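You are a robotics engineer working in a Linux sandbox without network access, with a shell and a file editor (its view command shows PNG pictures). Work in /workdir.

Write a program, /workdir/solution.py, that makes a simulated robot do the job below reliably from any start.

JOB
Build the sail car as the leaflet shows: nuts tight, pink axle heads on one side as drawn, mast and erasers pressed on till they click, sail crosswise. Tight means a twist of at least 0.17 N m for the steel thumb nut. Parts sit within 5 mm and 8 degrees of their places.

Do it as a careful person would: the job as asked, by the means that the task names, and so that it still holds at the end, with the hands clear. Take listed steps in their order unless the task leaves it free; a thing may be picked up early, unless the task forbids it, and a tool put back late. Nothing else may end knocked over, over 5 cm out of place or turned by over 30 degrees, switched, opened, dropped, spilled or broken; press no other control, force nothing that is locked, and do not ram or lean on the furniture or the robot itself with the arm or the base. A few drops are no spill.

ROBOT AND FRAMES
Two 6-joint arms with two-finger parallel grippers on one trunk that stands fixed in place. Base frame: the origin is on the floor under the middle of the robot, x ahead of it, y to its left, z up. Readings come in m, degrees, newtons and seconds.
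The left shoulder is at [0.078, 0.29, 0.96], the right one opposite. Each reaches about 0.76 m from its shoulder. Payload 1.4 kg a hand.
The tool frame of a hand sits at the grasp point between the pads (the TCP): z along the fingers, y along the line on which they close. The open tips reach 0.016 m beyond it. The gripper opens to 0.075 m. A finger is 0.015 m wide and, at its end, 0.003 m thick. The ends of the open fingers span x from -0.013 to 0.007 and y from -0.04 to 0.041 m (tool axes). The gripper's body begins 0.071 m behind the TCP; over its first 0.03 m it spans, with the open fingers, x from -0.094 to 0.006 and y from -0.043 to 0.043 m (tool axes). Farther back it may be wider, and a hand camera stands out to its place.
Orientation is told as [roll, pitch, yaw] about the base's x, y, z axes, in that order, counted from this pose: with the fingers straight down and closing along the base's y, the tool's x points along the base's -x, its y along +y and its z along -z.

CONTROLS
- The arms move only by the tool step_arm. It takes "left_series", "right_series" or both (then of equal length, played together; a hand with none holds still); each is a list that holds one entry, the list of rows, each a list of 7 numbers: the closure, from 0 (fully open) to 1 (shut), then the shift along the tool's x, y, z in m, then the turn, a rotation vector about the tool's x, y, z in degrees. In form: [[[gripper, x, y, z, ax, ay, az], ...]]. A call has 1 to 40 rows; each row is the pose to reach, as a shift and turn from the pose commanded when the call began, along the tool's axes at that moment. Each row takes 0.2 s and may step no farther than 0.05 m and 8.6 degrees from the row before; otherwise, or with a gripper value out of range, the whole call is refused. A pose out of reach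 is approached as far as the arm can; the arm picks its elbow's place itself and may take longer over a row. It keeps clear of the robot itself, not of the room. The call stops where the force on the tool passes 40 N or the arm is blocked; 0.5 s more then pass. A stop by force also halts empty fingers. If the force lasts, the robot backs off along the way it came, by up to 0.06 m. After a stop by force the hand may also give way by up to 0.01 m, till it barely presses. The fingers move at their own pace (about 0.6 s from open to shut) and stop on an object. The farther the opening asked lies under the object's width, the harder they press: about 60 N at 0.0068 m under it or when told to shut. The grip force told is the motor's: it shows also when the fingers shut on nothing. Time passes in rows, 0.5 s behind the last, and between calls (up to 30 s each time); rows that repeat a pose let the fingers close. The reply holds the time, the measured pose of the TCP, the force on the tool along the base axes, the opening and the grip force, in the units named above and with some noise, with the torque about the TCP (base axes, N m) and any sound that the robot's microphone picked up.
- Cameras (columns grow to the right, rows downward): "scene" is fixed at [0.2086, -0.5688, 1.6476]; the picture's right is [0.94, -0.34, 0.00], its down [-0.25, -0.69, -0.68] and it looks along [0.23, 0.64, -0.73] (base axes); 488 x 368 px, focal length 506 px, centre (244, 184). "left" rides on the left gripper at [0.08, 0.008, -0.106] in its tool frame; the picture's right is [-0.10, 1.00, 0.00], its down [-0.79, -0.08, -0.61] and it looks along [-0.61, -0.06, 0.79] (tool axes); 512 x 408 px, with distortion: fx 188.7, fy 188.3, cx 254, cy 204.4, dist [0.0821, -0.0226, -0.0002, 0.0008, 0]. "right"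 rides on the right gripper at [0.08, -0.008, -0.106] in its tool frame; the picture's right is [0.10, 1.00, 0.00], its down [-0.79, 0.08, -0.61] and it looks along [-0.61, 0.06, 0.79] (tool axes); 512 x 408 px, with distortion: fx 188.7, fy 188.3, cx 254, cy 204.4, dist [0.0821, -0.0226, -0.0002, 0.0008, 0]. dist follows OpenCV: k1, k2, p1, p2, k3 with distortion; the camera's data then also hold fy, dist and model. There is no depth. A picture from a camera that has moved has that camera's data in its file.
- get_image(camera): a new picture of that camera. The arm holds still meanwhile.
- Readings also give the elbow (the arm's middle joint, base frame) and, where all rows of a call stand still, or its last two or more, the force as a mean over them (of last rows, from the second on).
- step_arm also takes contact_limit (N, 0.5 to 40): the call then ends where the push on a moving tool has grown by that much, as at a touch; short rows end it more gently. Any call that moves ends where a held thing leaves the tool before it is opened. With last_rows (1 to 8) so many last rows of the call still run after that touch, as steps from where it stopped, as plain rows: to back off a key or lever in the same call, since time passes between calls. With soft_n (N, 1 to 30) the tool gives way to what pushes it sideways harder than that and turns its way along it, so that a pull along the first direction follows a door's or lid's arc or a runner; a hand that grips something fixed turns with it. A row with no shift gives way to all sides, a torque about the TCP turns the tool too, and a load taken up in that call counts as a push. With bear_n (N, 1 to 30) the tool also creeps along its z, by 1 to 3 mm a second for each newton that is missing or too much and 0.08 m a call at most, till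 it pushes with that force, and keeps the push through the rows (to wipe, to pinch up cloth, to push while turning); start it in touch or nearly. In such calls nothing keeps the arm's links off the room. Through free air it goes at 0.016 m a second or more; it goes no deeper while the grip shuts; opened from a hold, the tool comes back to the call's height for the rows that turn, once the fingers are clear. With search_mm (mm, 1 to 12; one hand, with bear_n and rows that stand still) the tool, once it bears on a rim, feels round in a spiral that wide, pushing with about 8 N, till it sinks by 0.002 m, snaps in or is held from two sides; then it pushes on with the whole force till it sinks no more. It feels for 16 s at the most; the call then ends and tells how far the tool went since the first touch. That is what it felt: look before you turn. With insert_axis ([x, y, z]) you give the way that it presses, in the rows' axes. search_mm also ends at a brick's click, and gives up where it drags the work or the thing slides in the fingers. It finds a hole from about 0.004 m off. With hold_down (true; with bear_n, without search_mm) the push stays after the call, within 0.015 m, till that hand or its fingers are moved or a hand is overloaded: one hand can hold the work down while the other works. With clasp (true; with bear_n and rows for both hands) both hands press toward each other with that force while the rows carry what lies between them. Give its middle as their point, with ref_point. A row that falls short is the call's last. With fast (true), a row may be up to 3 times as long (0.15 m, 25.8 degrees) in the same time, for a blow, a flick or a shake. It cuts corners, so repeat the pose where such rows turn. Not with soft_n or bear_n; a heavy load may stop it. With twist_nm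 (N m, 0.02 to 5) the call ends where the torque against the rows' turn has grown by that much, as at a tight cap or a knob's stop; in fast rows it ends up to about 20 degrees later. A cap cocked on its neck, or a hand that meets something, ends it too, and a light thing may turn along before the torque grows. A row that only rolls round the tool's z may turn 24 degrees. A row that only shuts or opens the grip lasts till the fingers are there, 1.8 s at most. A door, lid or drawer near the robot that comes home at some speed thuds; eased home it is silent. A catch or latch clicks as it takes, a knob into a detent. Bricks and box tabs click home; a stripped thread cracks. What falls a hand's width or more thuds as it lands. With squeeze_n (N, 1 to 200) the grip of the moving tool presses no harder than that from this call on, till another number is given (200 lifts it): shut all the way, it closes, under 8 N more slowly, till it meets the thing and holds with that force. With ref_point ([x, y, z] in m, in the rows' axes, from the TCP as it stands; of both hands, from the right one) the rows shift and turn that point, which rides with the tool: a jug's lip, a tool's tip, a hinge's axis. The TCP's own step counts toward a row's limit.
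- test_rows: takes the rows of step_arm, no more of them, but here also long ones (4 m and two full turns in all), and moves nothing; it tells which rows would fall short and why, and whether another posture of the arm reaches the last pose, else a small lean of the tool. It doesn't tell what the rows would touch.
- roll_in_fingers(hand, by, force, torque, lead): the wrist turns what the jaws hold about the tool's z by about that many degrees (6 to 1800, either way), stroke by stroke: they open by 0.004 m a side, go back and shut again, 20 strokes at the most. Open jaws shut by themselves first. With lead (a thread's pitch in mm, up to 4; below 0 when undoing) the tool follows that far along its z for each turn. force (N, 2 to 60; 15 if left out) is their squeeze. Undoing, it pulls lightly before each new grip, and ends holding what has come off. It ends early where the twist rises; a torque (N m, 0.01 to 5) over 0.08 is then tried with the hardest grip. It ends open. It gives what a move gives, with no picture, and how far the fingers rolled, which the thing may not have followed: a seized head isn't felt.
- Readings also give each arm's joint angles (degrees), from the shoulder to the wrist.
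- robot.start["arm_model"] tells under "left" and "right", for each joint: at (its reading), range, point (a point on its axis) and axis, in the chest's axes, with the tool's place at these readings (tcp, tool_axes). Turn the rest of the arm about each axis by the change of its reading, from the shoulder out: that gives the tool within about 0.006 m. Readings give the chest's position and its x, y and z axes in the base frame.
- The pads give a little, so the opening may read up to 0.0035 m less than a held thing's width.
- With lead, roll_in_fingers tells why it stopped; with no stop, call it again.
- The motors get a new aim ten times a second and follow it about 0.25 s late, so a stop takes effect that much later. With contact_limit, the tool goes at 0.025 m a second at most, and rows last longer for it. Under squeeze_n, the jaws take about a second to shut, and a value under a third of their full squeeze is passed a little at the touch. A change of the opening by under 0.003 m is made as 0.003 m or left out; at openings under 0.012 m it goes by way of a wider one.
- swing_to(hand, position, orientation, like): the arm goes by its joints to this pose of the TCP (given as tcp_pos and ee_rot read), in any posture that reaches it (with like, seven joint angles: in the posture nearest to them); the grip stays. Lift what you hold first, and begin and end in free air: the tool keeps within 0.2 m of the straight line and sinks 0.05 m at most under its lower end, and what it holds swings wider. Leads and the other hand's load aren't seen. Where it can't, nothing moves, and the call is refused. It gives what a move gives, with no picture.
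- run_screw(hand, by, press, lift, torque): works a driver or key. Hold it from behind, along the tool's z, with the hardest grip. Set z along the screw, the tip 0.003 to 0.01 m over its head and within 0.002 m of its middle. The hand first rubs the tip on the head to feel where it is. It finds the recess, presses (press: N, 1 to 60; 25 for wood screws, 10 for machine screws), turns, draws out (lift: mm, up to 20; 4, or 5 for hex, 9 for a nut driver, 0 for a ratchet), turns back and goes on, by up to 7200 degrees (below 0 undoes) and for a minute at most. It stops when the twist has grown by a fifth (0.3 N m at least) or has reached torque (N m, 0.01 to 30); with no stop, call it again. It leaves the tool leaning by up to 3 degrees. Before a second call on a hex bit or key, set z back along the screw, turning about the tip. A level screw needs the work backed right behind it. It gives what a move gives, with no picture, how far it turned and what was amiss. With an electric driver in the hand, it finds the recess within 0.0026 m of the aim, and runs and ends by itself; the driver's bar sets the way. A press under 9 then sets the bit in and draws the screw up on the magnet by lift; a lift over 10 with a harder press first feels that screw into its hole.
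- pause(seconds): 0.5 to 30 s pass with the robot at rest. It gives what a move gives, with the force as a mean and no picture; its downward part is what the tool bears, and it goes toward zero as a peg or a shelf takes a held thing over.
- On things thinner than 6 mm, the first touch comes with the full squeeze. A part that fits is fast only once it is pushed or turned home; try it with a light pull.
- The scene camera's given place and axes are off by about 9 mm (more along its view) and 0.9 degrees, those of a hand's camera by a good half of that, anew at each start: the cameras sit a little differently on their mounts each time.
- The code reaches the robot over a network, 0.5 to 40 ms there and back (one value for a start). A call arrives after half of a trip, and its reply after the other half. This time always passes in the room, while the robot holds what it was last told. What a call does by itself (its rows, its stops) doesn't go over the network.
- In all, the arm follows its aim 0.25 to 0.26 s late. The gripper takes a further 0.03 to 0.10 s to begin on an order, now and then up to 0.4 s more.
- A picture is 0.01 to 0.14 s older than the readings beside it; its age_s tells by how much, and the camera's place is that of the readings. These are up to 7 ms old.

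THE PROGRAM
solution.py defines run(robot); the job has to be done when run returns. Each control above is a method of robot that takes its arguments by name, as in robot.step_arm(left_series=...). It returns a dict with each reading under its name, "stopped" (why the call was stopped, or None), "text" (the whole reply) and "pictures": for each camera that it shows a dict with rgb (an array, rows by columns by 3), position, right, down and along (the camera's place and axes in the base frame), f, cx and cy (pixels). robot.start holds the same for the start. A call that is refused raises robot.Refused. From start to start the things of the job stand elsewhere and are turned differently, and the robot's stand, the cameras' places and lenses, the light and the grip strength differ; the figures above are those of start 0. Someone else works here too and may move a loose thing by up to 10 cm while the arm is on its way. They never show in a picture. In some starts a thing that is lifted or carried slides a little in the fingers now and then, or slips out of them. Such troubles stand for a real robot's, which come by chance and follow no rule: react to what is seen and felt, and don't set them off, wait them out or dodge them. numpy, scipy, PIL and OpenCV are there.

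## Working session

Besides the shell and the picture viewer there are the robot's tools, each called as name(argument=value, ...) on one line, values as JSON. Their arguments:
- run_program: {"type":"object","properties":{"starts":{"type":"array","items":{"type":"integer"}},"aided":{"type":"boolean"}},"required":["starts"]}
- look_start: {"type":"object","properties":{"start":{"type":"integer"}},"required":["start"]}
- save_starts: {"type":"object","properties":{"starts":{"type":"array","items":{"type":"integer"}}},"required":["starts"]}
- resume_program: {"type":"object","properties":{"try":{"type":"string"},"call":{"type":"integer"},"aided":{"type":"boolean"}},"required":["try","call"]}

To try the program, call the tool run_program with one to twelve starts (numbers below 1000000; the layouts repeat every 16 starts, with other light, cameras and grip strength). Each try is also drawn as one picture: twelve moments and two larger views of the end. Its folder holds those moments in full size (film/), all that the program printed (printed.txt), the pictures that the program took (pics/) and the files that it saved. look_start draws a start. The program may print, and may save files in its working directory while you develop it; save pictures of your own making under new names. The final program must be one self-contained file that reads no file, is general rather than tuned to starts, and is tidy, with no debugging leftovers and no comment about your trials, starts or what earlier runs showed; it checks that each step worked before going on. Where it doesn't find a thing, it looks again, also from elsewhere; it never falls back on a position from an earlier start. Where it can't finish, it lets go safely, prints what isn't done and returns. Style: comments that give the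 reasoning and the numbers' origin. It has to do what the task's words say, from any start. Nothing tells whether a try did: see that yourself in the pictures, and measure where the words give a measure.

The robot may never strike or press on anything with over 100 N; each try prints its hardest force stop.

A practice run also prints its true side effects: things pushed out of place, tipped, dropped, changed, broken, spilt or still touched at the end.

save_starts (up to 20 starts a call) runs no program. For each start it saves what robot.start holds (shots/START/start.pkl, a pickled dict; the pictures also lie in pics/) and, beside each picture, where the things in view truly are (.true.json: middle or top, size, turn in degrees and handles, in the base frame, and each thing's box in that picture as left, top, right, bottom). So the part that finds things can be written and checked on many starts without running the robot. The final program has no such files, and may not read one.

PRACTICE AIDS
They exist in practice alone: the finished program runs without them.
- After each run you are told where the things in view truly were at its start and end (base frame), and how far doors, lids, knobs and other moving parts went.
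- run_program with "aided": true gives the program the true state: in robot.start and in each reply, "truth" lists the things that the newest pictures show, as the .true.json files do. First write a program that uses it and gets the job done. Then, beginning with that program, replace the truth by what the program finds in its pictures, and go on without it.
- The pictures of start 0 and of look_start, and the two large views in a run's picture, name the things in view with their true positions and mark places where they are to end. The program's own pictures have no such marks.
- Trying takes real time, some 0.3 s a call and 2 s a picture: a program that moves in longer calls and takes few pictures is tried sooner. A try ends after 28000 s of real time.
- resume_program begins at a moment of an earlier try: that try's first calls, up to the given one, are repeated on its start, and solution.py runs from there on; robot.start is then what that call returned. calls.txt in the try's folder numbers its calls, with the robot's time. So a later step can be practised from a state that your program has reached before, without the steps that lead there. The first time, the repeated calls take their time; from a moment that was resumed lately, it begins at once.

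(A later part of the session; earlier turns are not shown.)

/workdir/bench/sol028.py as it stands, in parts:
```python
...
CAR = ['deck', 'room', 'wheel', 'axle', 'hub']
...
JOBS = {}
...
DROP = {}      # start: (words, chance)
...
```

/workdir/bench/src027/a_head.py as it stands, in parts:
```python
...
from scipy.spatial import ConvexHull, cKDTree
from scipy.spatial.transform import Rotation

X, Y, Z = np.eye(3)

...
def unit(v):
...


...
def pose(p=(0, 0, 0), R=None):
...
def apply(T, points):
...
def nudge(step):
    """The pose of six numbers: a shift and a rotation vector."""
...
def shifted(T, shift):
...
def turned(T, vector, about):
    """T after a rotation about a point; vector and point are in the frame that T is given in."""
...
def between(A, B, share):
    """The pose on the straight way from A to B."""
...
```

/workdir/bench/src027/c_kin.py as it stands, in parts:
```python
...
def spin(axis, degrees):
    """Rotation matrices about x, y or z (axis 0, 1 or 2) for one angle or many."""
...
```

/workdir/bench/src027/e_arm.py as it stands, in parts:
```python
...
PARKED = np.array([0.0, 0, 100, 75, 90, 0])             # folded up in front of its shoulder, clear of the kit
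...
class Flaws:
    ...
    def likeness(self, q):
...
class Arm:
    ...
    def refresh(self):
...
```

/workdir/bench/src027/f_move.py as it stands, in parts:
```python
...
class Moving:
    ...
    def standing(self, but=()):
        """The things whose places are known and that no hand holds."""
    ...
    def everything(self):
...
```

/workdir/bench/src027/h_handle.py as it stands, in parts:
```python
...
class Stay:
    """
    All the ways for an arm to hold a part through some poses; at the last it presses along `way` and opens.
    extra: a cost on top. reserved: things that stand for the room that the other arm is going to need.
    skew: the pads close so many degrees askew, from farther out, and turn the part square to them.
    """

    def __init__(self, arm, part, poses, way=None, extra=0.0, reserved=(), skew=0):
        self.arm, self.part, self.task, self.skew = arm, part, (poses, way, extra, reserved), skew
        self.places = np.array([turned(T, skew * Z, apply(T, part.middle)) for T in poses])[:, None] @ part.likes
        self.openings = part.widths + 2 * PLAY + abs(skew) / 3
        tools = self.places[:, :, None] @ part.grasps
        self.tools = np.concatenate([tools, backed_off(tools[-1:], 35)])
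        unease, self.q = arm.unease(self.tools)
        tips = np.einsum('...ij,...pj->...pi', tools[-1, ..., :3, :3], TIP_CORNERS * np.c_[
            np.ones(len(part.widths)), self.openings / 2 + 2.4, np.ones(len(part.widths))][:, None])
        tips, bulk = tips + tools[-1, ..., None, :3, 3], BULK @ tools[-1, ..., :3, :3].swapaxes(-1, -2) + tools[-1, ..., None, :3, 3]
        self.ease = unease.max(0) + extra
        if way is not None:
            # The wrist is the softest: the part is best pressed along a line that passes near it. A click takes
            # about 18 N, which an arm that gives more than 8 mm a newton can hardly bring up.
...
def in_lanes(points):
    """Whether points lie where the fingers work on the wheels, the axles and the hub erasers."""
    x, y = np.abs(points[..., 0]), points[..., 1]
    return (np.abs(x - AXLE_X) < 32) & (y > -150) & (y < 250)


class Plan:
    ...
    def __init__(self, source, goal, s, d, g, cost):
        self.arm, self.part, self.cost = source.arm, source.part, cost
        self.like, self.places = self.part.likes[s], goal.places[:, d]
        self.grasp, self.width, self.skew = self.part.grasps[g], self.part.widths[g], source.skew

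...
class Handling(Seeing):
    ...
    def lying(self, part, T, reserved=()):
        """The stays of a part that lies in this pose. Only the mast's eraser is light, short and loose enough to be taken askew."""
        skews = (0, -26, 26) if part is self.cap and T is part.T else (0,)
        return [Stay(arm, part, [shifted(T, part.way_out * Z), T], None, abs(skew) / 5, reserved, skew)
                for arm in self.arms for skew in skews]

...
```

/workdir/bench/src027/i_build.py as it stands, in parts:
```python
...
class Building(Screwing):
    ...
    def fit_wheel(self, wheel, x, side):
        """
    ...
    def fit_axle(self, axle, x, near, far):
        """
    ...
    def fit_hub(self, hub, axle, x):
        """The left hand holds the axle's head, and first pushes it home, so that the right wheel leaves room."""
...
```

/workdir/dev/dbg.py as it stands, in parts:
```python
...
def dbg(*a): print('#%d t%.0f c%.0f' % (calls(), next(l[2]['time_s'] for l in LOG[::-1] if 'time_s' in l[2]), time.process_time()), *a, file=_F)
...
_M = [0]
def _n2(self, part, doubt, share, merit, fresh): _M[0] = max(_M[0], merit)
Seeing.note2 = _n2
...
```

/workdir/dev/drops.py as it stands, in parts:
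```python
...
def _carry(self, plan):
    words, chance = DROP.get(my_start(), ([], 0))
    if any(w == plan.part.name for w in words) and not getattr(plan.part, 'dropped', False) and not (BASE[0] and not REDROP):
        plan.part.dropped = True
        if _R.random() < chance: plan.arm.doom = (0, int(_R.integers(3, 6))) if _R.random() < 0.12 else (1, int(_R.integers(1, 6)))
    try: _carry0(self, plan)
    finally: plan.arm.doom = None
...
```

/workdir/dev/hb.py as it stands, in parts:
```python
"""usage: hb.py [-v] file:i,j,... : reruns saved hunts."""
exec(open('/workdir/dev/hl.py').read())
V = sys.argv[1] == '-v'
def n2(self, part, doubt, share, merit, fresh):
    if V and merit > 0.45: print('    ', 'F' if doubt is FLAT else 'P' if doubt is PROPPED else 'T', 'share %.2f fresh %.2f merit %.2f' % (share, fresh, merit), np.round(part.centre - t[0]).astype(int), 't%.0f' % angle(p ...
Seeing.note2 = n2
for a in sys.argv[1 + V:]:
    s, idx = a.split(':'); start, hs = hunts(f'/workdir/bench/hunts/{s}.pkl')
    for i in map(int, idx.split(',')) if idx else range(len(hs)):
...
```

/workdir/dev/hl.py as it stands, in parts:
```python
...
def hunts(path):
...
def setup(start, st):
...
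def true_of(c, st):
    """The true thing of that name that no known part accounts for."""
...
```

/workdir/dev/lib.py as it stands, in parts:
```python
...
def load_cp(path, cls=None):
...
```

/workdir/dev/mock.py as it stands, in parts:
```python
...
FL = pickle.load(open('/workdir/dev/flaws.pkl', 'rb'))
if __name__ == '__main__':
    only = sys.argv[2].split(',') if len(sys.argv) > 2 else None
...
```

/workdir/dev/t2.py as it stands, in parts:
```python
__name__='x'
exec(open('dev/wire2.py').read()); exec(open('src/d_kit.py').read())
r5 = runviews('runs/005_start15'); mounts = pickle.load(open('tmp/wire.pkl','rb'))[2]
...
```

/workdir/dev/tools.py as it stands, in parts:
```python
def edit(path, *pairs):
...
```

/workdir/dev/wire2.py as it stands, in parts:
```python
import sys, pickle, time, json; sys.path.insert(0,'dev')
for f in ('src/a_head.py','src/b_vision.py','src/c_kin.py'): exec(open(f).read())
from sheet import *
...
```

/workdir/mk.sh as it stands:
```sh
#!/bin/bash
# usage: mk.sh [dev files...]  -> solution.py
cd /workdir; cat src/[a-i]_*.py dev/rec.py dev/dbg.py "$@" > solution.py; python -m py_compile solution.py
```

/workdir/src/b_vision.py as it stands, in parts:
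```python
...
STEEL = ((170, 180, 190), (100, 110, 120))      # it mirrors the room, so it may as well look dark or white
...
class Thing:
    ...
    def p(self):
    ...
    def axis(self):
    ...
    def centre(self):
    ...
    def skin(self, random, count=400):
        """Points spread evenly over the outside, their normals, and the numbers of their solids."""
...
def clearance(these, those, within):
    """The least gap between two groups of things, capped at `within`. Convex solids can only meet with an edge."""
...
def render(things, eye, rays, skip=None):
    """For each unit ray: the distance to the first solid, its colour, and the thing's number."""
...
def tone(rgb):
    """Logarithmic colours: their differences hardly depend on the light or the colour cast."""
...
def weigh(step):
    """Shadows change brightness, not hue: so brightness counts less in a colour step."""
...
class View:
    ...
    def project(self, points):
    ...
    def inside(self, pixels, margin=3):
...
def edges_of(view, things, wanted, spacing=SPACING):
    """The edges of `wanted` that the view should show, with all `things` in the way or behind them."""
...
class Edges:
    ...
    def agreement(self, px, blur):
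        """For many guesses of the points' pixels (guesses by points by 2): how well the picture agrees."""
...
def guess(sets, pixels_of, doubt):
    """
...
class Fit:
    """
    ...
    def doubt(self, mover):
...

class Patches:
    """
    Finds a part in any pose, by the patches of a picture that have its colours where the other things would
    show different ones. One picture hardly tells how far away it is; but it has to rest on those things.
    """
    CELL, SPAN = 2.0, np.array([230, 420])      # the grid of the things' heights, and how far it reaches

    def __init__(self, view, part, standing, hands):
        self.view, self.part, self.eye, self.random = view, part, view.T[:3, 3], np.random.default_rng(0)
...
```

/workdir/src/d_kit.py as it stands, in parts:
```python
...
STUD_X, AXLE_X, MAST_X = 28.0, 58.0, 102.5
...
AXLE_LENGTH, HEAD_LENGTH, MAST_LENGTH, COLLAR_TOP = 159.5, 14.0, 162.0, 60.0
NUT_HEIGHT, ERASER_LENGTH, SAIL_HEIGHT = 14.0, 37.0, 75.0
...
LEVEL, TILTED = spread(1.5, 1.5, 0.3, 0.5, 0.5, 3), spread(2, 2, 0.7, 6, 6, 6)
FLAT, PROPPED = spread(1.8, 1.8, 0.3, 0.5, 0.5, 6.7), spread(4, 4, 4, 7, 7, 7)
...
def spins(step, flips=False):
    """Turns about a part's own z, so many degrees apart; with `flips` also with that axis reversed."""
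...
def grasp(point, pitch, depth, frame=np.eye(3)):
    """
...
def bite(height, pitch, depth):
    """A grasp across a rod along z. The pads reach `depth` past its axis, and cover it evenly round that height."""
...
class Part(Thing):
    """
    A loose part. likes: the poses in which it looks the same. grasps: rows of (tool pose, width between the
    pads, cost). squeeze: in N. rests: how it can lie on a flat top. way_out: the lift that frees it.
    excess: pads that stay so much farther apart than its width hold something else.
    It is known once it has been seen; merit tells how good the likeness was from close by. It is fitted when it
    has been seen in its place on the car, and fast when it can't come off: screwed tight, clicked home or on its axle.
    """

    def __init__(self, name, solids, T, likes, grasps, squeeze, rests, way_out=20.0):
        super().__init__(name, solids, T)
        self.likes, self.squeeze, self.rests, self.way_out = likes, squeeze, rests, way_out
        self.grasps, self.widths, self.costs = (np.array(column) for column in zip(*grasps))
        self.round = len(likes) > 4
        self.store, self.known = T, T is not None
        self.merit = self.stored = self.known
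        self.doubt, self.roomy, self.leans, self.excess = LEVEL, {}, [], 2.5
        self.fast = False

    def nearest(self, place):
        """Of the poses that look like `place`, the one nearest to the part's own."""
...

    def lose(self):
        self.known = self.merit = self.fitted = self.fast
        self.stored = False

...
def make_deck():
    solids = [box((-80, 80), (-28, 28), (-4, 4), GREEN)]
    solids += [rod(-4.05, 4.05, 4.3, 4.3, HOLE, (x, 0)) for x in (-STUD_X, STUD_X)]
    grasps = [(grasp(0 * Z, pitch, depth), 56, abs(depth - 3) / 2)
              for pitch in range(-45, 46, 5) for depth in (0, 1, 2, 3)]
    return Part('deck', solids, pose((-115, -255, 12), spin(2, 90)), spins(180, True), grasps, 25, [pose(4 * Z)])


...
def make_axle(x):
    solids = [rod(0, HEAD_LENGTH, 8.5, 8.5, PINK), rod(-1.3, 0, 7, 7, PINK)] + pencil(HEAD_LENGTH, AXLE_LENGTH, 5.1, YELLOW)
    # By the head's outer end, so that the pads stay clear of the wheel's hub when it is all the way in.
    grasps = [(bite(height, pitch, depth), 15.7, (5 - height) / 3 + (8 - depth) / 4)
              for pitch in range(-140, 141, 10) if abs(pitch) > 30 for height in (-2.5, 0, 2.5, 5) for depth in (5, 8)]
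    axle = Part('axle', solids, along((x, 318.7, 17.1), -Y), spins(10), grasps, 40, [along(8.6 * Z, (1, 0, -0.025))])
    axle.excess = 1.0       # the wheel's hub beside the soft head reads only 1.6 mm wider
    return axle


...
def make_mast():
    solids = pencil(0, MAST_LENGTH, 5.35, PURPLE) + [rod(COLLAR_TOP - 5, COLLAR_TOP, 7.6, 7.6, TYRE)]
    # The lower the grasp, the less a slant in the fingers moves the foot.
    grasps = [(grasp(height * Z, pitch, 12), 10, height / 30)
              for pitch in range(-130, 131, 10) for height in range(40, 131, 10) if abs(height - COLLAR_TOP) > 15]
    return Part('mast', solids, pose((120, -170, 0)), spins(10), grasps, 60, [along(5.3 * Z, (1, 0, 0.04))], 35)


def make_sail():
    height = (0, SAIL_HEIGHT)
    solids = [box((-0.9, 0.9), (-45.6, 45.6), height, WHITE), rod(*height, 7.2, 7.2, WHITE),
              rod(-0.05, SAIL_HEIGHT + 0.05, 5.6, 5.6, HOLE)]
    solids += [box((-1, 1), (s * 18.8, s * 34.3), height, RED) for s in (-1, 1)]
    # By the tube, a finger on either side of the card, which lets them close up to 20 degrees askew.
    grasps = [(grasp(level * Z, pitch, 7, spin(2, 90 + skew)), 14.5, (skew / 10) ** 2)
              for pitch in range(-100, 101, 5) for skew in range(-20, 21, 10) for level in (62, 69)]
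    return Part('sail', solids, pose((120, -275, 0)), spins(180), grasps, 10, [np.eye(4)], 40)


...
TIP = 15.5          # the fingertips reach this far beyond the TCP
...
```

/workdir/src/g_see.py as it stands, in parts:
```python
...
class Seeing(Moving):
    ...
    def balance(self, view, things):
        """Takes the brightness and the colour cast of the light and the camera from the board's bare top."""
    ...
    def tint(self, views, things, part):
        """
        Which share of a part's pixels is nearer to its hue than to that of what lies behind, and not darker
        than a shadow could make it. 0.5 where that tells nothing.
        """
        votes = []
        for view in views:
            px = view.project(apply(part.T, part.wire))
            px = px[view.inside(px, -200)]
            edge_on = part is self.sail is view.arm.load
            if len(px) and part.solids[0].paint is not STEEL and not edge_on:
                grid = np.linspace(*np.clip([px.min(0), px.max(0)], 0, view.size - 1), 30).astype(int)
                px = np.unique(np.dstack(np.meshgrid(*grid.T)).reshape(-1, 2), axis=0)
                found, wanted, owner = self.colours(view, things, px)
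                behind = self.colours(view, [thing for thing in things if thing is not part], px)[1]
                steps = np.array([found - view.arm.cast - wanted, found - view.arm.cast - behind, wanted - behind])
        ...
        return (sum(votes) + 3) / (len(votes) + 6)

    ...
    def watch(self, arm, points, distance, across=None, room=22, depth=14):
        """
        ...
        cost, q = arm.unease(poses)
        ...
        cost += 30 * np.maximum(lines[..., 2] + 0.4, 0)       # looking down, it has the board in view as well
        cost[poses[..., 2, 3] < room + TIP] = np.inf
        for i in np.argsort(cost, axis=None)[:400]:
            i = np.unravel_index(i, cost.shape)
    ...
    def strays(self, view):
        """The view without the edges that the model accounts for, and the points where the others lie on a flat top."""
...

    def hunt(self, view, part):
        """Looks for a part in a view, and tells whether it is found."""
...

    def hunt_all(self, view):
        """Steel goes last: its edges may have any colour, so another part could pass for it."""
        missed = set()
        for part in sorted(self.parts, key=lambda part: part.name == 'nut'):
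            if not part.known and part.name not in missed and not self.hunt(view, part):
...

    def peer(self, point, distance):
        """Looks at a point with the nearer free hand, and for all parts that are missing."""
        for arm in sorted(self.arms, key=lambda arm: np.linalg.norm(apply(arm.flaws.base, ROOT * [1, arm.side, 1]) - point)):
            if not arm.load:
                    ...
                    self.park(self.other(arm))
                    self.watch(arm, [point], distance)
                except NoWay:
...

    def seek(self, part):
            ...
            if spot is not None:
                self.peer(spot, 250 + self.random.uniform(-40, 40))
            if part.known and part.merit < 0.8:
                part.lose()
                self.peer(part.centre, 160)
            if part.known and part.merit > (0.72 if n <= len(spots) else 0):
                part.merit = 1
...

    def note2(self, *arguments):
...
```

View /workdir/tmp/a.png

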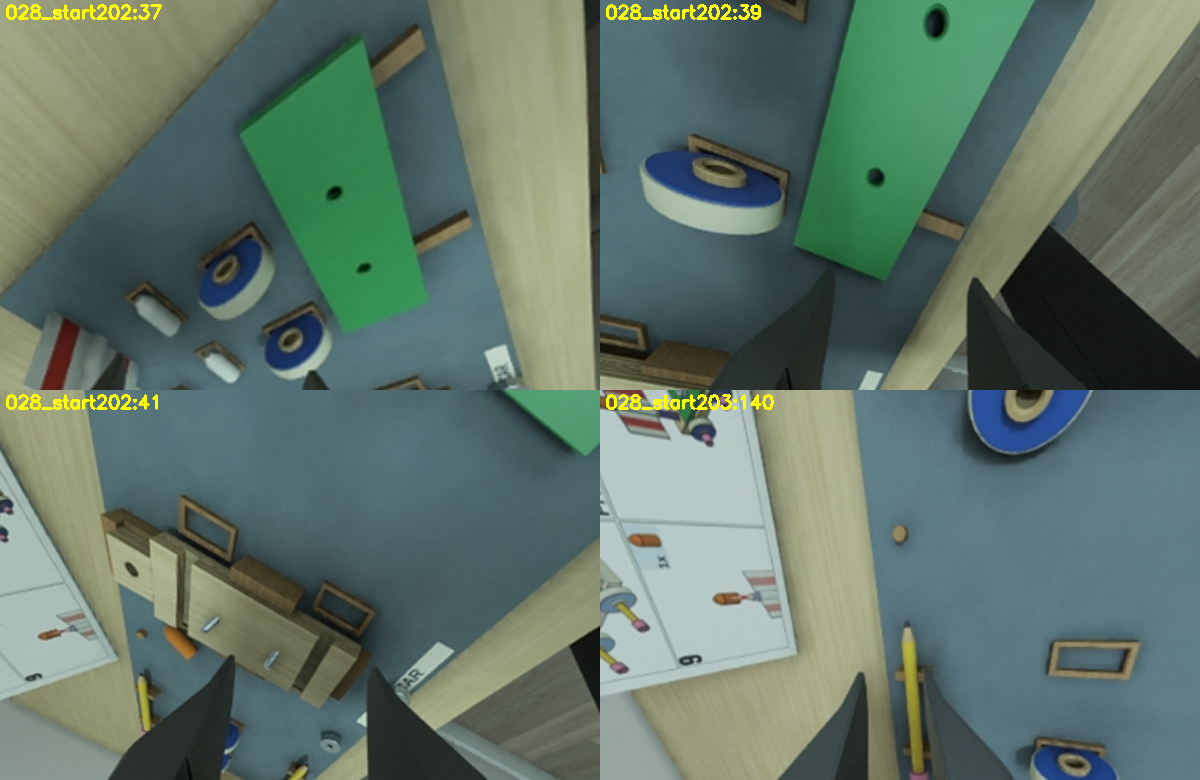

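```bash
cd /workdir; cat > /tmp/e.py <<'EOF'
import sys; sys.path.insert(0,'dev')
from tools import *
between('src/b_vision.py','class Patches:',None,'''class Relief:
    """The heights of the things' tops, and what they tell of a part that has to rest on them."""
    CELL, SPAN = 2.0, np.array([230, 420])

    def __init__(self, things, part):
        self.things, self.part, self.random, top = things, part, np.random.default_rng(0), 1e5 * Z
        self.points, self.normals, self.owners = part.skin(self.random)
        self.points = self.points - part.middle
        grid = np.dstack(np.broadcast_arrays(*np.ix_(*[np.arange(-span, span + 1, self.CELL) for span in self.SPAN]), 0.0))
        down = unit(grid.reshape(-1, 3) - top)
        heights = np.maximum(top[2] + render(things, top, down)[0] * down[:, 2], -50).reshape(grid.shape[:2])
        # Places are in doubt by a cell, so a part may be as low as the lowest top near it, or as high as the highest.
        self.lows, self.highs = cv2.erode(heights, np.ones((3, 3))), cv2.dilate(heights, np.ones((3, 3)))

    def unrest(self, points):
        """For each row of points: how deep each is sunk, and how far they all float."""
        cells = np.clip(np.rint((points[..., :2] + self.SPAN) / self.CELL).astype(int), 0, np.array(self.lows.shape) - 1)
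        cells, z = (cells[..., 0], cells[..., 1]), points[..., 2]
        return np.clip(self.lows[cells] - z, 0, 6), np.maximum((z - self.highs[cells]).min(1) - 0.5, 0)

    def lower(self, doubt):
        """
        Moves the part, within this covariance, to where it rests as low as it can: one picture hardly tells how
        far away it is. Returns the covariance that is left, and how unlikely it is that the part can rest there.
        """
        part, draws = self.part, self.random.multivariate_normal(np.zeros(6), doubt, 3000, method='eigh')
        turns = Rotation.from_rotvec(draws[:, 3:], degrees=True).as_matrix() @ part.T[:3, :3]
        sunk, gap = self.unrest(self.points @ turns.swapaxes(1, 2) + (part.centre + draws[:, :3])[:, None])
        strain = (sunk ** 2).sum(1) / 8 + gap ** 2 / 2
        weights = softmax(-strain - draws[:, 2] / 2)
        mean = weights @ draws
        part.T = pose(part.centre) @ nudge(mean) @ pose(-part.centre) @ part.T
        return (draws - mean).T * weights @ (draws - mean) + 0.1 * doubt, np.log(len(draws)) - logsumexp(-strain)


class Patches:
    """Finds a part in any pose, by the patches of a picture that have its colours where the model shows others."""

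    def __init__(self, view, relief, hands):
        self.view, self.relief, self.eye = view, relief, view.T[:3, 3]
        px = np.mgrid[:view.size[1]:2, :view.size[0]:2][::-1].transpose(1, 2, 0)
        self.shape, self.rays = px.shape[:2], view.rays(px)
        self.far, behind, owner = render(relief.things + hands, self.eye, self.rays)
        found = tone(cv2.GaussianBlur(view.rgb, (0, 0), 1)[::2, ::2].reshape(-1, 3)) - view.arm.cast
        shades = np.array([np.linspace(*tone(np.array(solid.paint)), 3) for solid in relief.part.solids])
        misfits = (weigh(found - shades[:, :, None]) ** 2).sum(3).min(1)
        # For each solid and pixel: 1 if its paint fits much better than the model, below 0 if worse or not at all.
        self.likeness = np.clip((np.minimum((weigh(found - tone(behind)) ** 2).sum(1), 0.3) - misfits) / 0.06, -0.7, 1)
        spots = self.eye + np.minimum(self.far, 1e4)[:, None] * self.rays
        self.likeness *= (np.abs(spots[:, :2]) < relief.SPAN).all(1) & (owner < len(relief.things))

    def scores(self, centres, turns):
        """How much of the patches the part covers in each pose; less if it is sunk, floats or lies high."""
        relief = self.relief
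        points = relief.points @ turns.swapaxes(1, 2) + centres[:, None]
        sight, px = self.eye - points, np.rint(self.view.project(points) / 2).astype(int)
        far, at = np.linalg.norm(sight, axis=2), np.ravel_multi_index((px[..., 1], px[..., 0]), self.shape, 'clip')
        areas = np.maximum((relief.normals @ turns.swapaxes(1, 2) * sight).sum(2), 0) / far ** 3
        shown = self.view.inside(2 * px, 0) & (70 < far) & (far < self.far[at] + 3)
        cover, (sunk, gap) = (areas * shown * self.likeness[relief.owners, at]).sum(1), relief.unrest(points)
        return cover * np.exp(-np.sign(cover) * (sunk.mean(1) + gap / 30 + centres[:, 2] / 300))

    def throws(self, seeds, main, count=3000):
        """Random centres and turns, mostly near the part's rests, that put its `main` solid on one of the seeds."""
        relief, part, random = self.relief, self.relief.part, self.relief.random
        rests = Rotation.from_matrix([rest[:3, :3] for rest in part.rests])[random.integers(len(part.rests), size=count)]
        tilts = Rotation.from_rotvec(random.normal(size=(count, 3)) * random.choice([0.1, 0.3, 1], (count, 1)))
        turns = (Rotation.from_rotvec(np.outer(random.uniform(0, 2 * np.pi, count), Z)) * tilts * rests).as_matrix()
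        points, rays = relief.points @ turns.swapaxes(1, 2), self.rays[random.choice(seeds, count)]
        point = points[np.arange(count), random.choice(np.flatnonzero(relief.owners == main), count)]
        height = point[:, 2] - points[..., 2].min(1) + random.exponential(6, count)
        return self.eye + rays * ((height - self.eye[2]) / np.minimum(rays[:, 2], -0.1))[:, None] - point, turns

    def poses(self):
        """The best of many throws, after smaller and smaller random steps have improved them."""
        part, random, main = self.relief.part, self.relief.random, np.bincount(self.relief.owners).argmax()
        seeds = np.flatnonzero(cv2.erode(self.likeness[main].reshape(self.shape), np.ones((2, 2))) > 0.7)
        if len(seeds) < 10:
            return []
        centres, turns = self.throws(seeds, main)
        best = np.argsort(-self.scores(centres, turns))[:40]
        for size, kept in zip(np.geomspace(1, 0.08, 32), np.geomspace(40, 6, 32).astype(int)):
            # A step changes only some of the numbers, for with a long, thin part few ways lead uphill.
            centres, turns = np.repeat(centres[best], 40, 0), np.repeat(turns[best], 40, 0)
            steps = size * random.normal(size=(len(turns), 7)) * (random.random((len(turns), 7)) < 0.4)
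            steps[::40] = 0
            centres += np.einsum('nij,nj->ni', turns, steps[:, :3] * (part.high - part.low + 20) / 4)
            centres += 15 * steps[:, 6:] * unit(centres - self.eye)
            turns = Rotation.from_rotvec(0.3 * steps[:, 3:6]).as_matrix() @ turns
            scores = self.scores(centres, turns).reshape(-1, 40)
            best = (scores.argmax(1) + 40 * np.arange(len(scores)))[np.argsort(-scores.max(1))[:kept]]
        return [pose(centres[i] - turns[i] @ part.middle, turns[i]) for i in best if scores.flat[i] > 0.7 * scores.max()]
''')
edit('src/a_head.py',('from scipy.spatial.transform import Rotation\n','from scipy.spatial.transform import Rotation\nfrom scipy.special import logsumexp, softmax\n'))
between('src/g_see.py','    def hunt(self, view, part):','    def hunt_all(self', '''    def weigh_up(self, view, rest, relief, T, doubt):
        """Fits a part to a view from one guess. Returns how good the likeness is, and the pose with its covariance."""
        part, things = relief.part, self.everything() + [relief.part]
        part.T = T
        fit = Fit([view], things, [part], {part: (pose(part.centre), doubt)}, {})
        edges, share = edges_of(rest, things, [part]), fit.share([part])
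        fresh = edges.agreement(view.project(edges.points)[None], 1.2)[0] if len(edges) else 0
        merit = 0.7 * share + 0.5 * min(fresh, share + 0.1) + min(self.tint([view], things, part) - 0.5, 0.1)
        merit -= 0.03 * (doubt is not FLAT) + 0.1 * (np.abs(part.centre[:2]) > (200, 390)).any()
        left, strain = 2 * fit.doubt(part) + 0.1 * doubt, 0
        if not part.shiny:
            left, strain = relief.lower(left)
        self.note2(part, doubt, share, merit, fresh, strain)
        return merit - 0.01 * min(strain, 15), part.T, left + 0.3 * LEVEL

    def hunt(self, view, part):
        """Looks for a part in a view, and tells whether it is found. The best of many tries has to do better than one."""
        (rest, points), last, relief = self.strays(view), part.T, Relief(self.standing([self.shelf]), part)
        guesses = [(last, TILTED + part.doubt), *self.guesses(view, rest, points, part)]
        found = [(0.62, last, None)] + [self.weigh_up(view, rest, relief, *each) for each in guesses]
        if max(way[0] for way in found) < 0.95 and not part.shiny:
            patches = Patches(view, relief, self.left.things + self.right.things)
            found += [self.weigh_up(view, rest, relief, T, PROPPED) for T in patches.poses()]
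        merit, part.T, doubt = max(found, key=lambda way: way[0])
        part.known = doubt is not None
        if part.known:
            close = np.linalg.norm(part.centre - view.T[:3, 3]) < 200 + part.reach
            part.doubt, part.merit = doubt, merit * (close and view.inside(view.project(part.ends())).all())
        return part.known

''')
edit('src/g_see.py',
("key=lambda part: part.name == 'nut')","key=lambda part: part.shiny)"),
("part.solids[0].paint is not STEEL and not edge_on","not part.shiny and not edge_on"),
('''        cost[poses[..., 2, 3] < room + TIP] = np.inf
''','''        local = np.einsum('tspi,tij->tspj', points - points.mean(0) + distance * lines[:, :, None], turns @ arm.mount[:3, :3])
        cost += 30 * np.maximum(np.abs(local[..., :2] / local[..., 2:]) - (1.1, 0.85), 0).sum((2, 3))     # the picture's borders
        cost[poses[..., 2, 3] < room + TIP] = np.inf
'''),
('''    def peer(self, point, distance):
        """Looks at a point with the nearer free hand, and for all parts that are missing."""
''','''    def peer(self, points, distance):
        """Looks at the points with the nearer free hand, and for all parts that are missing."""
        point = np.mean(points, 0)
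'''),
('self.watch(arm, [point], distance)','self.watch(arm, points, distance)'),
('self.peer(spot, 250','self.peer([spot], 250'),
('''                self.peer(part.centre, 160)
''','''                self.peer(part.ends() + 5 * Z if n % 3 < 2 else [part.centre], 140 + part.reach)
'''))
edit('src/d_kit.py',('''        self.round = len(likes) > 4
''','''        self.round, self.shiny = len(likes) > 8, solids[0].paint is STEEL
'''),('''    def lose(self):''','''    def ends(self):
        """Two points near the ends of its longest side."""
        size = self.high - self.low
        return apply(self.T, self.middle + np.outer((-0.45, 0.45), size * np.eye(3)[size.argmax()]))

    def lose(self):'''))
edit('dev/dbg.py',('def _n2(self, part, doubt, share, merit, fresh)','def _n2(self, part, doubt, share, merit, fresh, strain)'))
edit('dev/hb.py',('merit, fresh):','merit, fresh, strain):'),("merit %.2f' % (share, fresh, merit)","merit %.2f strain %.1f' % (share, fresh, merit, strain)"))
EOF
python /tmp/e.py; grep -n "peer(" src/*.py
export OMP_NUM_THREADS=1; (timeout 550 python dev/hb.py 200:2,3,6,7,8 201:0,1,2,4,5,29,30,31,36 204: > /tmp/r1.txt 2>&1 & timeout 550 python dev/hb.py 202:0,1,2,17,18,19,20,21,23,26 203:0,2,14,15,26,27 > /tmp/r2.txt 2>&1; wait); cat /tmp/r1.txt /tmp/r2.txt
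```

```text
src/g_see.py:301:    def peer(self, points, distance):
src/g_see.py:322:                self.peer([spot], 250 + self.random.uniform(-40, 40))
src/g_see.py:325:                self.peer(part.ends() + 5 * Z if n % 3 < 2 else [part.centre], 140 + part.reach)
200 2 mast eraser t90 d288 2s m0.00 [0 1 0] t90 sd 1.8 0.8
200 3 mast eraser t90 d162 2s m1.01 [0 1 1] t87 sd 1.4 9.3
200 6 mast t92 d255 3s m1.01 [-1 0 2] t88 sd 1.1 0.8
200 7 mast t92 d163 5s m0.00 [ 1 -1 0] t90 sd 1.6 10.8
200 8 mast t92 d275 3s m1.05 [ 0 -1 1] t90 sd 1.2 9.2
201 0 deck t55 d213 9s m1.04 [-1 0 1] t55 sd 1.6 2.3
201 1 deck t55 d265 10s m1.02 [-1 0 1] t54 sd 1.7 2.9
201 2 deck t55 d232 10s m0.75 [2 0 3] t54 sd 3.6 2.7
201 4 deck t55 d229 9s m1.00 [0 0 1] t54 sd 1.8 2.6
201 5 deck t55 d140 9s m0.00 [-1 -3 3] t56 sd 2.8 2.7
201 29 wheel t176 d213 8s m0.78 [ 0 0 -1] t176 sd 2.2 3.3
201 30 wheel t176 d280 8s m0.00 [ 1 1 -1] t1 sd 3.0 4.1
201 31 wheel t176 d161 7s m0.83 [ 0 0 -1] t5 sd 1.8 2.7
201 36 wheel t176 d256 8s m0.00 [ 0 -1 -1] t7 sd 2.2 3.0
204 0 deck t0 d247 9s m0.95 [-1 0 0] t0 sd 1.1 0.7
204 1 deck t0 d162 9s m0.00 [-1 -1 1] t1 sd 1.6 2.5
204 2 mast t92 d298 2s m0.00 [-1 0 2] t88 sd 1.3 0.8
204 3 mast t92 d163 5s m0.91 [0 1 0] t90 sd 1.6 10.5
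204 4 mast t92 d228 2s m1.04 [0 0 2] t88 sd 1.1 0.8
202 0 deck t0 d265 6s m0.94 [ 0 -1 1] t1 sd 2.6 2.8
202 1 deck t0 d151 9s m0.00 [ 2 22 0] t2 sd 4.5 7.0
202 2 deck t0 d212 8s -
202 17 mast eraser t90 d280 2s m0.00 [1 0 0] t90 sd 1.3 0.8
202 18 mast eraser t90 d160 2s m1.01 [1 0 0] t90 sd 1.1 0.8
202 19 mast t75 d200 4s m0.85 [-1 -1 1] t77 sd 2.8 10.2
202 20 mast t75 d284 4s m0.00 [0 0 0] t76 sd 2.5 10.2
202 21 mast t75 d281 4s m0.63 [-5 8 4] t75 sd 5.0 10.0
202 23 mast t75 d247 3s m0.00 [-17 -17 11] t65 sd 5.9 11.2
202 26 mast t75 d143 4s -
203 0 deck t4 d229 9s m0.86 [0 0 0] t3 sd 1.6 2.7
203 2 deck t4 d155 9s m0.95 [0 0 0] t3 sd 1.7 2.2
203 14 wheel t137 d240 8s m0.00 [ 3 0 -4] t140 sd 2.5 6.9
203 15 wheel t137 d237 8s -
203 26 wheel t137 d222 8s m0.70 [ 3 -1 -4] t139 sd 2.5 6.6
203 27 wheel t137 d200 7s -
```

```bash
cd /workdir; sed -i 's/\[along(5.3 \* Z, (1, 0, 0.04))\], 35)/[along(9 * Z, (1, 0, -0.025))], 35)/' src/d_kit.py; export OMP_NUM_THREADS=1; timeout 550 python dev/hb.py -v 203:14,15 202:26 | sed 's/  */ /g'
cat > /tmp/c.py <<'EOF'
exec(open('/workdir/dev/hl.py').read())
ims=[]
for a in sys.argv[1:]:
    s, idx = a.split(':'); start, hs = hunts(f'/workdir/bench/hunts/{s}.pkl')
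    for i in map(int, idx.split(',')):
        st = hs[i]; c,v,p = setup(start, st); t = true_of(c, st); c.hunt(v, p)
        im = cv2.resize(v.rgb.astype(np.uint8), None, fx=4, fy=4, interpolation=cv2.INTER_CUBIC)
        things=c.everything(); e = edges_of(v, things + [p] * (p not in things), [p], 1.5)
        if p.known:
            for q in np.rint((v.project(e.points)+0.5)*4-0.5).astype(int): im[q[1]:q[1]+2, q[0]:q[0]+2] = (255,0,0)
        m = v.project(t[0][None])[0]*4; r = 4*188*1.3*p.reach/np.linalg.norm(t[0]-v.T[:3,3])
        ims.append(cv2.resize(cv2.getRectSubPix(im, (int(2*r),int(2*r)), tuple(np.clip(m,0,4*v.size-1).tolist())), (400,400), interpolation=cv2.INTER_AREA))
cv2.imwrite('tmp/a.png', np.hstack(ims)[..., ::-1])
EOF
cp /tmp/c.py dev/hv.py; timeout 200 python dev/hv.py 203:14,26 201:31
```

```text
 P share 0.70 fresh 0.29 merit 0.71 strain 0.9 [ 3 0 -4] t140
 P share 0.70 fresh 0.28 merit 0.70 strain 0.7 [ 3 0 -4] t140
 P share 0.72 fresh 0.29 merit 0.72 strain 1.2 [ 3 0 -4] t140
 P share 0.70 fresh 0.27 merit 0.70 strain 1.0 [ 3 0 -4] t140
 P share 0.67 fresh 0.27 merit 0.67 strain 0.7 [ 2 0 -3] t139
 P share 0.66 fresh 0.25 merit 0.65 strain 0.7 [ 2 0 -3] t140
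203 14 wheel t137 d240 8s m0.00 [ 3 0 -4] t140 sd 2.5 6.9
 F share 0.44 fresh 0.22 merit 0.52 strain 1.4 [ 3 3 -10] t16
 F share 0.38 fresh 0.18 merit 0.46 strain 2.2 [ 3 4 -10] t16
 P share 0.62 fresh 0.19 merit 0.60 strain 0.8 [ 1 -1 -3] t141
 P share 0.61 fresh 0.21 merit 0.60 strain 0.8 [ 1 0 -2] t39
 P share 0.39 fresh 0.22 merit 0.45 strain 3.4 [ 1 1 -3] t23
203 15 wheel t137 d237 8s -
 P share 0.47 fresh 0.41 merit 0.58 strain 0.5 [-25 87 19] t87
 P share 0.50 fresh 0.39 merit 0.62 strain 0.5 [-17 45 14] t105
 P share 0.49 fresh 0.38 merit 0.60 strain 0.5 [-17 45 14] t105
 P share 0.55 fresh 0.37 merit 0.64 strain 0.9 [-20 46 16] t106
202 26 mast t75 d143 4s m0.00 [-20 46 16] t106 sd 3.7 9.9
```

View /workdir/tmp/a.png

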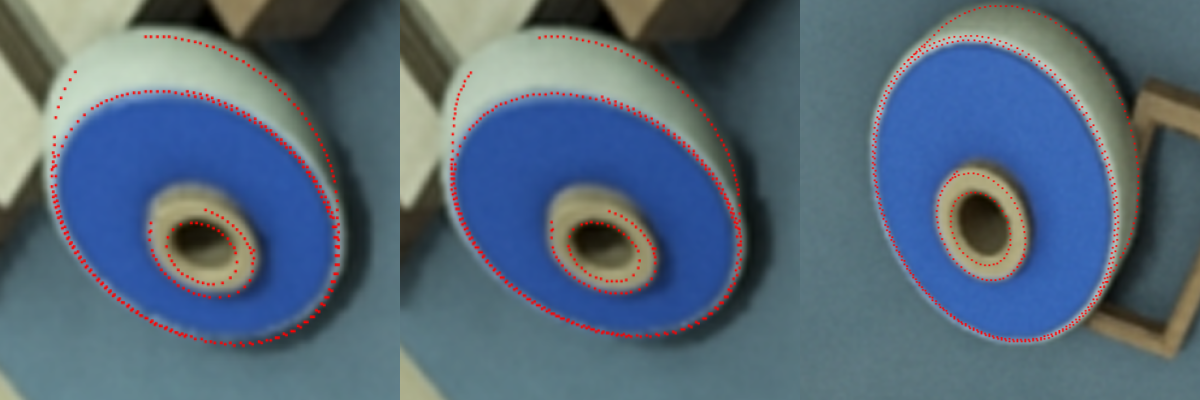

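```bash
cd /workdir; sed -n '/^    def on_car/,/^    def snap/p' src/i_build.py; sed -n '/^class Building/,/^    def on_car/p' src/i_build.py
```

```text
    def on_car(self, p, axis=Z):
        return self.chassis.T @ along(np.array(p, float), axis)

    def on_mast(self, height, yaw=0):
        """A pose on the mast, turned so far from the car's own heading."""
        return pose(self.mast.at(height), turn(swing(Z, self.mast.axis)) @ self.chassis.T[:3, :3] @ spin(2, yaw))

    def room_for(self, arm, T):
        """The room that an arm will take up with its tool in this pose."""
        things = [copy.copy(thing) for thing in arm.show(arm.flaws.joints(T), T) if thing is not arm.load]
        arm.show()
        return things

    def room_to_hold(self, arm, part, place, way=None):
        """The room that an arm would best like to have for holding a part in this place."""
        plan = self.match(None, [Stay(arm, part, [place], way)])
        return self.room_for(arm, plan.places[0] @ plan.grasp) if plan else []

    def regrip(self, part, place, way, arms, reserved=()):
        """Takes a part where it sits on its mate, so as to move it to `place`. Returns the arm."""
        plan = self.match(None, [Stay(arm, part, [part.T, part.nearest(place)], way, 0, reserved) for arm in arms])
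        if not plan:
            raise NoWay('no hand can take the %s where it sits' % part.name)
        self.take(plan)
        plan.arm.engaged = True
        return plan.arm

    def begun(self, part, place, way, rim):
        """Whether an earlier go has left the part on its mate, past the rim."""
        if self.holder(part):
            return False
        self.seek(part)
        rest = place[:3, 3] - part.p
        return np.linalg.norm(np.cross(rest, way)) < 6 and rest @ way < rim - 2.5 and angle(part.axis, part.nearest(place)[:3, 2]) < 20

    def approach(self, part, seat, way, rim, lead, mates, pressed=False, arms=None, reserved=()):
        """Brings the part `lead` mm before the rim of its seat(). Returns the arm, and the seat as the part is held."""
        arms = arms or self.arms
        if self.begun(part, seat(), way, rim):
            arm = self.regrip(part, seat(), way if pressed else None, arms, reserved)
        else:
            route = [shifted(seat(), -(rim + lead) * way), seat()]
            arm = self.bring(part, [Stay(arm, part, route, way if pressed else None, 0, reserved) for arm in arms], mates).arm
        return arm, part.nearest(seat())

    def snap(self, arm, place, way, backing=None):
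class Building(Screwing):
    room_made = sail_squared = False

    def on_car(self, p, axis=Z):
```

```bash
cd /workdir; cat > /tmp/e.py <<'EOF'
import sys; sys.path.insert(0,'dev')
from tools import *
edit('src/d_kit.py',
('''    grasps = [(grasp(0 * Z, pitch, depth), 56, abs(depth - 3) / 2)
              for pitch in range(-45, 46, 5) for depth in (0, 1, 2, 3)]
    return Part('deck', solids, pose((-115, -255, 12), spin(2, 90)), spins(180, True), grasps, 25, [pose(4 * Z)])
''','''    grasps = [(grasp(x * X, pitch, depth), 56, abs(depth - 3) / 2 + x / 10)
              for pitch in range(-45, 46, 5) for depth in (0, 1, 2, 3) for x in (0, 50)]
    # One that leans on something is taken by its faces, and let go aslant where it can fall flat.
    grasps += [(grasp(x * X + 24 * Y, pitch, 6, spin(0, -90)), 8, 8 + x / 20) for pitch in range(-45, 46, 15) for x in (0, 30, 60)]
    deck = Part('deck', solids, pose((-115, -255, 12), spin(2, 90)), spins(180, True), grasps, 25, [pose(4 * Z)])
    deck.leans = [pose(height * Z, spin(0, slant)) for slant, height in ((35, 19.5), (50, 24))]
    return deck
'''),
('''for height in (-2.5, 0, 2.5, 5) for depth in (5, 8)]
''','''for height in (-2.5, 0, 2.5, 5) for depth in (5, 8)]
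    # One that lies with its head out of reach is taken by its shaft and laid down otherwise.
    grasps += [(bite(height, s * pitch, 3.5), 10, 12) for pitch in (50, 70, 90, 110, 130) for s in (-1, 1) for height in (45, 90)]
'''),
('''for height in range(40, 131, 10) if abs(height - COLLAR_TOP) > 15]
''','''for height in range(40, 131, 10) if abs(height - COLLAR_TOP) > 15]
    # A mast that lies on the board leaves room for the fingertips only.
    grasps += [(bite(height, s * pitch, 4), 10, 5 + height / 30)
               for pitch in range(45, 136, 9) for s in (-1, 1) for height in (40, 75, 90, 110, 130)]
'''),
('''    return Part('sail', solids, pose((120, -275, 0)), spins(180), grasps, 10, [np.eye(4)], 40)
''','''    # One that has fallen flat lies on its tube and an edge. The pads take as much of the tube as stands out of the card.
    grasps += [(bite(height, pitch, -1.3), 14.5, 6 + abs(90 - pitch) / 10) for pitch in range(60, 121, 5) for height in (37.5, 55)]
    sail = Part('sail', solids, pose((120, -275, 0)), spins(180), grasps, 10, [np.eye(4), pose(7.2 * Z, spin(1, 90) @ spin(2, 8))], 40)
    sail.flips = np.array([np.eye(4), pose(SAIL_HEIGHT * Z, spin(0, 180))])
    return sail
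'''),
('''        self.fast = False

''','''        self.fast, self.flips = False, np.eye(4)[None]

'''),
('''    excess: pads that stay''','''    leans: poses from which it falls onto a rest. flips: the ways up that look the same, though one counts as upright.
    excess: pads that stay'''))
edit('src/h_handle.py',
('''    skew: the pads close so many degrees askew, from farther out, and turn the part square to them.
    """

    def __init__(self, arm, part, poses, way=None, extra=0.0, reserved=(), skew=0):
        self.arm, self.part, self.task, self.skew = arm, part, (poses, way, extra, reserved), skew
        self.places = np.array([turned(T, skew * Z, apply(T, part.middle)) for T in poses])[:, None] @ part.likes
''','''    skew: the pads close so many degrees askew, from farther out, and turn the part square to them.
    flip: of the part's flips, the one that is taken for upright.
    """

    def __init__(self, arm, part, poses, way=None, extra=0.0, reserved=(), skew=0, flip=0):
        self.arm, self.part, self.task, self.skew = arm, part, (poses, way, extra, reserved), skew
        self.likes = part.flips[flip] @ part.likes
        self.places = np.array([turned(T, skew * Z, apply(T, part.middle)) for T in poses])[:, None] @ self.likes
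'''),
('self.like, self.places = self.part.likes[s]','self.like, self.places = source.likes[s]'),
('''abs(skew) / 5, reserved, skew)
                for arm in self.arms for skew in skews]''','''abs(skew) / 5, reserved, skew, flip)
                for arm in self.arms for skew in skews for flip in range(len(part.flips) if T[2, 2] < 0.7 else 1)]'''))
edit('src/g_see.py',('''        merit, part.T, doubt = max(found, key=lambda way: way[0])
        part.known = doubt is not None
''','''        merit, T, doubt = max(found, key=lambda way: way[0])
        part.T, part.known = max(T @ part.flips, key=lambda T: T[2, 2]), doubt is not None
'''))
edit('src/b_vision.py',('''self.unrest(self.points @ turns.swapaxes(1, 2) + (part.centre + draws[:, :3])[:, None])''',
'''self.unrest(points @ turns.swapaxes(1, 2) + (part.centre + draws[:, :3])[:, None])'''),
('''        turns = Rotation.from_rotvec(draws[:, 3:], degrees=True).as_matrix() @ part.T[:3, :3]
''','''        turns = Rotation.from_rotvec(draws[:, 3:], degrees=True).as_matrix() @ part.T[:3, :3]
        points = np.vstack([self.points, part.wire - part.middle])
'''))
EOF
python /tmp/e.py
cat > dev/hp.py <<'EOF'
"""usage: hp.py file:i ... : reruns a saved hunt and then plans the part's way to its place."""
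exec(open('/workdir/dev/hl.py').read())
class Stop(Exception): pass
def say(kind):
    def f(self, plan):
        T = plan.part.T @ plan.like @ plan.grasp
        print('   ', kind, plan.arm.name, 'cost %.1f w%.0f' % (plan.cost, plan.width), 'g', plan.grasp[:3, 3].round(), 'src z', T[:3, 2].round(2), 'dst z', (plan.places[-1] @ plan.grasp)[:3, 2].round(2), 'at', plan.places[-1][:3, 3].round(), plan.places[-1][:3, 2].round(2), '%.0fs' % (time.time() - t0), flush=True); raise Stop
    return f
Handling.carry, Handling.go_round = say('CARRY'), say('DETOUR')
Seeing.seek = lambda self, part: None
def plan(c, p):
    global t0; t0 = time.time()
    for a in c.arms: a.q = PARKED.copy(); a.refresh()
    step = {'deck': c.fit_deck, 'mast': c.fit_mast, 'sail': c.fit_sail, 'mast eraser': c.fit_cap, 'wheel': lambda: c.fit_wheel(p, AXLE_X, 1 if c.wheels.index(p) < 2 else -1),
            'axle': lambda: c.fit_axle(p, -AXLE_X, c.wheels[1], c.wheels[3]), 'hub eraser': lambda: c.fit_hub(p, c.axles[0], -AXLE_X)}[p.name]
    try: step()
    except Stop: pass
    except NoWay as e: print('    NOWAY', e, '%.0fs' % (time.time() - t0))
if __name__ == '__main__':
  for a in sys.argv[1:]:
    s, idx = a.split(':'); start, hs = hunts(f'/workdir/bench/hunts/{s}.pkl')
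    for i in map(int, idx.split(',')):
        st = hs[i]; c,v,p = setup(start, st); t = true_of(c, st); c.balance(v, c.everything()); c.hunt(v, p)
        print(s, i, p.name, np.round(p.centre - t[0]).astype(int), p.centre.round(), p.axis.round(2)); plan(c, p)
EOF
export OMP_NUM_THREADS=1; (timeout 550 python dev/hp.py 200:7 201:0,31 204:4 > /tmp/r1.txt 2>&1 & timeout 550 python dev/hp.py 202:0,20 203:2,14 > /tmp/r2.txt 2>&1; wait); cat /tmp/r1.txt /tmp/r2.txt | sed 's/  */ /g'
```

```text
numpy/_core/fromnumeric.py:3860: RuntimeWarning: Mean of empty slice.
 return _methods._mean(a, axis=axis, dtype=dtype,
numpy/_core/_methods.py:144: RuntimeWarning: invalid value encountered in scalar divide
 ret = ret.dtype.type(ret / rcount)
200 7 mast [ 1 -1 0] [ 13. -142. 7.] [-0.9 0.44 -0.02]
 CARRY left cost 19.8 w10 g [12. 0. 81.] src z [ 0.65 -0.32 -0.69] dst z [ 0.61 0.35 -0.71] at [103. -0. 17.] [-0. 0. 1.] 3s
201 0 deck [-1 0 2] [ -60. -183. 27.] [-0.79 0.18 0.58]
 DETOUR right cost 14.9 w8 g [36. 32. 0.] src z [-0.38 0.6 -0.7 ] dst z [ 0.79 0.36 -0.5 ] at [-20. 140. 20.] [0.29 0.5 0.82] 1s
201 31 wheel [0 0 0] [ -1. 158. 12.] [ 0.02 -0.08 1. ]
 DETOUR left cost 8.2 w51 g [-8. 0. 8.] src z [ 0.26 -0.66 -0.71] dst z [-0. -0.64 -0.77] at [ 0. 130. 26.] [0. 1. 0.] 3s
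204 4 mast [0 0 0] [-85. 245. 7.] [-0.02 -1. -0.02]
 CARRY left cost 14.1 w10 g [-12. 0. 76.] src z [ 0.01 0.47 -0.88] dst z [ 0.31 -0.83 -0.45] at [103. 2. 17.] [0. 0. 1.] 2s
numpy/_core/fromnumeric.py:3860: RuntimeWarning: Mean of empty slice.
 return _methods._mean(a, axis=axis, dtype=dtype,
numpy/_core/_methods.py:144: RuntimeWarning: invalid value encountered in scalar divide
 ret = ret.dtype.type(ret / rcount)
202 0 deck [ 0 -1 1] [ -91. -247. 13.] [0.01 0.02 1. ]
 CARRY right cost 9.8 w56 g [-6. 0. 14.] src z [ 0.04 0.41 -0.91] dst z [ 0.42 0. -0.91] at [ 0. 0. 36.] [0. 0. 1.] 0s
202 20 mast [-1 0 1] [106. -64. 26.] [-0.31 0.92 0.24]
 CARRY left cost 15.9 w10 g [ 3. 0. 82.] src z [ 0.64 -0.13 -0.76] dst z [-0. -0.87 -0.5 ] at [103. -0. 17.] [ 0. -0. 1.] 3s
203 2 deck [0 0 0] [ -80. -172. 10.] [0.03 0.04 1. ]
 DETOUR right cost 11.8 w56 g [43. 0. 14.] src z [ 0.18 0.42 -0.89] dst z [ 0.5 0. -0.87] at [ 10. -120. 4.] [0. 0. 1.] 1s
203 14 wheel [ 2 0 -2] [54. 55. 21.] [-0. -0.65 -0.76]
 CARRY left cost 14.8 w51 g [-8. 0. 8.] src z [ 0.32 0.11 -0.94] dst z [-0.13 -0.64 -0.75] at [58. 48. 26.] [0. 1. 0.] 3s
```

```bash
cd /workdir; cat > /tmp/e.py <<'EOF'
import sys; sys.path.insert(0,'dev')
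from tools import *
edit('src/d_kit.py',
('''[(bite(height, pitch, -1.3), 14.5, 6 + abs(90 - pitch) / 10) for pitch in range(60, 121, 5) for height in (37.5, 55)]''',
'''[(shifted(bite(height, pitch, 2), -3.3 * X), 14.5, 6 + abs(90 - pitch) / 10)
               for pitch in range(55, 126, 5) for height in (37.5, 55)]'''))
EOF
python /tmp/e.py
cat > dev/job1.py <<'EOF'
ALL = ['deck', 'nut', 'wheel', 'axle', 'hub eraser', 'mast', 'sail', 'mast eraser']
for s in range(207, 260):
    DROP[s], JOBS[s] = ((['deck', 'axle', 'hub eraser'], 1), CAR) if s % 3 == 0 else ((['deck', 'mast', 'sail'], 1), ['deck', 'room', 'mast', 'sail'])
EOF
cat > /tmp/s.py <<'EOF'
exec(open('/workdir/dev/hp.py').read().split("if __name__")[0])
rng=np.random.default_rng(1)
for k in range(5):
    c=load_cp('runs/028_start206/cp_13.pkl'); p=c.sail; p.stored=False
    while True:
        T=pose(R=spin(2,rng.uniform(0,360)))@p.rests[1]; p.T=shifted(T,np.r_[rng.uniform(20,140),rng.uniform(-330,-80),0]-apply(T,p.middle)*[1,1,0])
        if clearance([p],c.standing([p]),1)>-0.5: break
    print(p.centre.round(), p.axis.round(2), apply(p.T,p.wire)[:,2].min().round(1)); plan(c,p)
EOF
export OMP_NUM_THREADS=1; timeout 550 python /tmp/s.py 2>&1 | sed 's/  */ /g'
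```

```text
[ 94. -101. 7.] [ 0.17 -0.99 0. ] -0.0
 CARRY right cost 12.8 w14 g [-18. 0. 56.] src z [ 0.07 0.36 -0.93] dst z [ 0.88 0.32 -0.34] at [103. 0. 77.] [-0. 0.01 1. ] 1s
[ 43. -129. 7.] [ 0.23 -0.97 0. ] -0.0
 CARRY right cost 9.4 w14 g [-17. 0. 56.] src z [ 0.11 0.12 -0.99] dst z [ 0.82 0.57 -0.09] at [103. 0. 77.] [-0. 0.01 1. ] 0s
[ 30. -116. 7.] [0.36 0.93 0. ] -0.0
 DETOUR right cost 9.4 w14 g [-18. 0. 36.] src z [ 0.03 0.44 -0.9 ] dst z [ 0.32 0.3 -0.9 ] at [ -9. -152. 7.] [ 0.5 0.87 -0. ] 1s
[ 101. -100. 7.] [0.99 0.15 0. ] -0.0
 DETOUR left cost 10.2 w14 g [-18. 0. 34.] src z [ 0.55 0.2 -0.81] dst z [ 0.55 -0.19 -0.81] at [-92. 159. 7.] [ 0.87 -0.5 0. ] 2s
[ 28. -124. 7.] [ 0.49 -0.87 0. ] -0.0
 CARRY right cost 8.3 w14 g [-17. 0. 55.] src z [ 0.12 0.07 -0.99] dst z [ 0.64 0.77 -0.01] at [103. 0. 77.] [-0. 0.01 1. ] 0s
```

```bash
cd /workdir; sed -i 's/(1, int(_R.integers(1, 6)))/(1, int(_R.integers(2, 7)))/' dev/drops.py; ./mk.sh dev/full.py dev/drops.py dev/job1.py; cp solution.py bench/sol029.py
```

```text
(no output)
```

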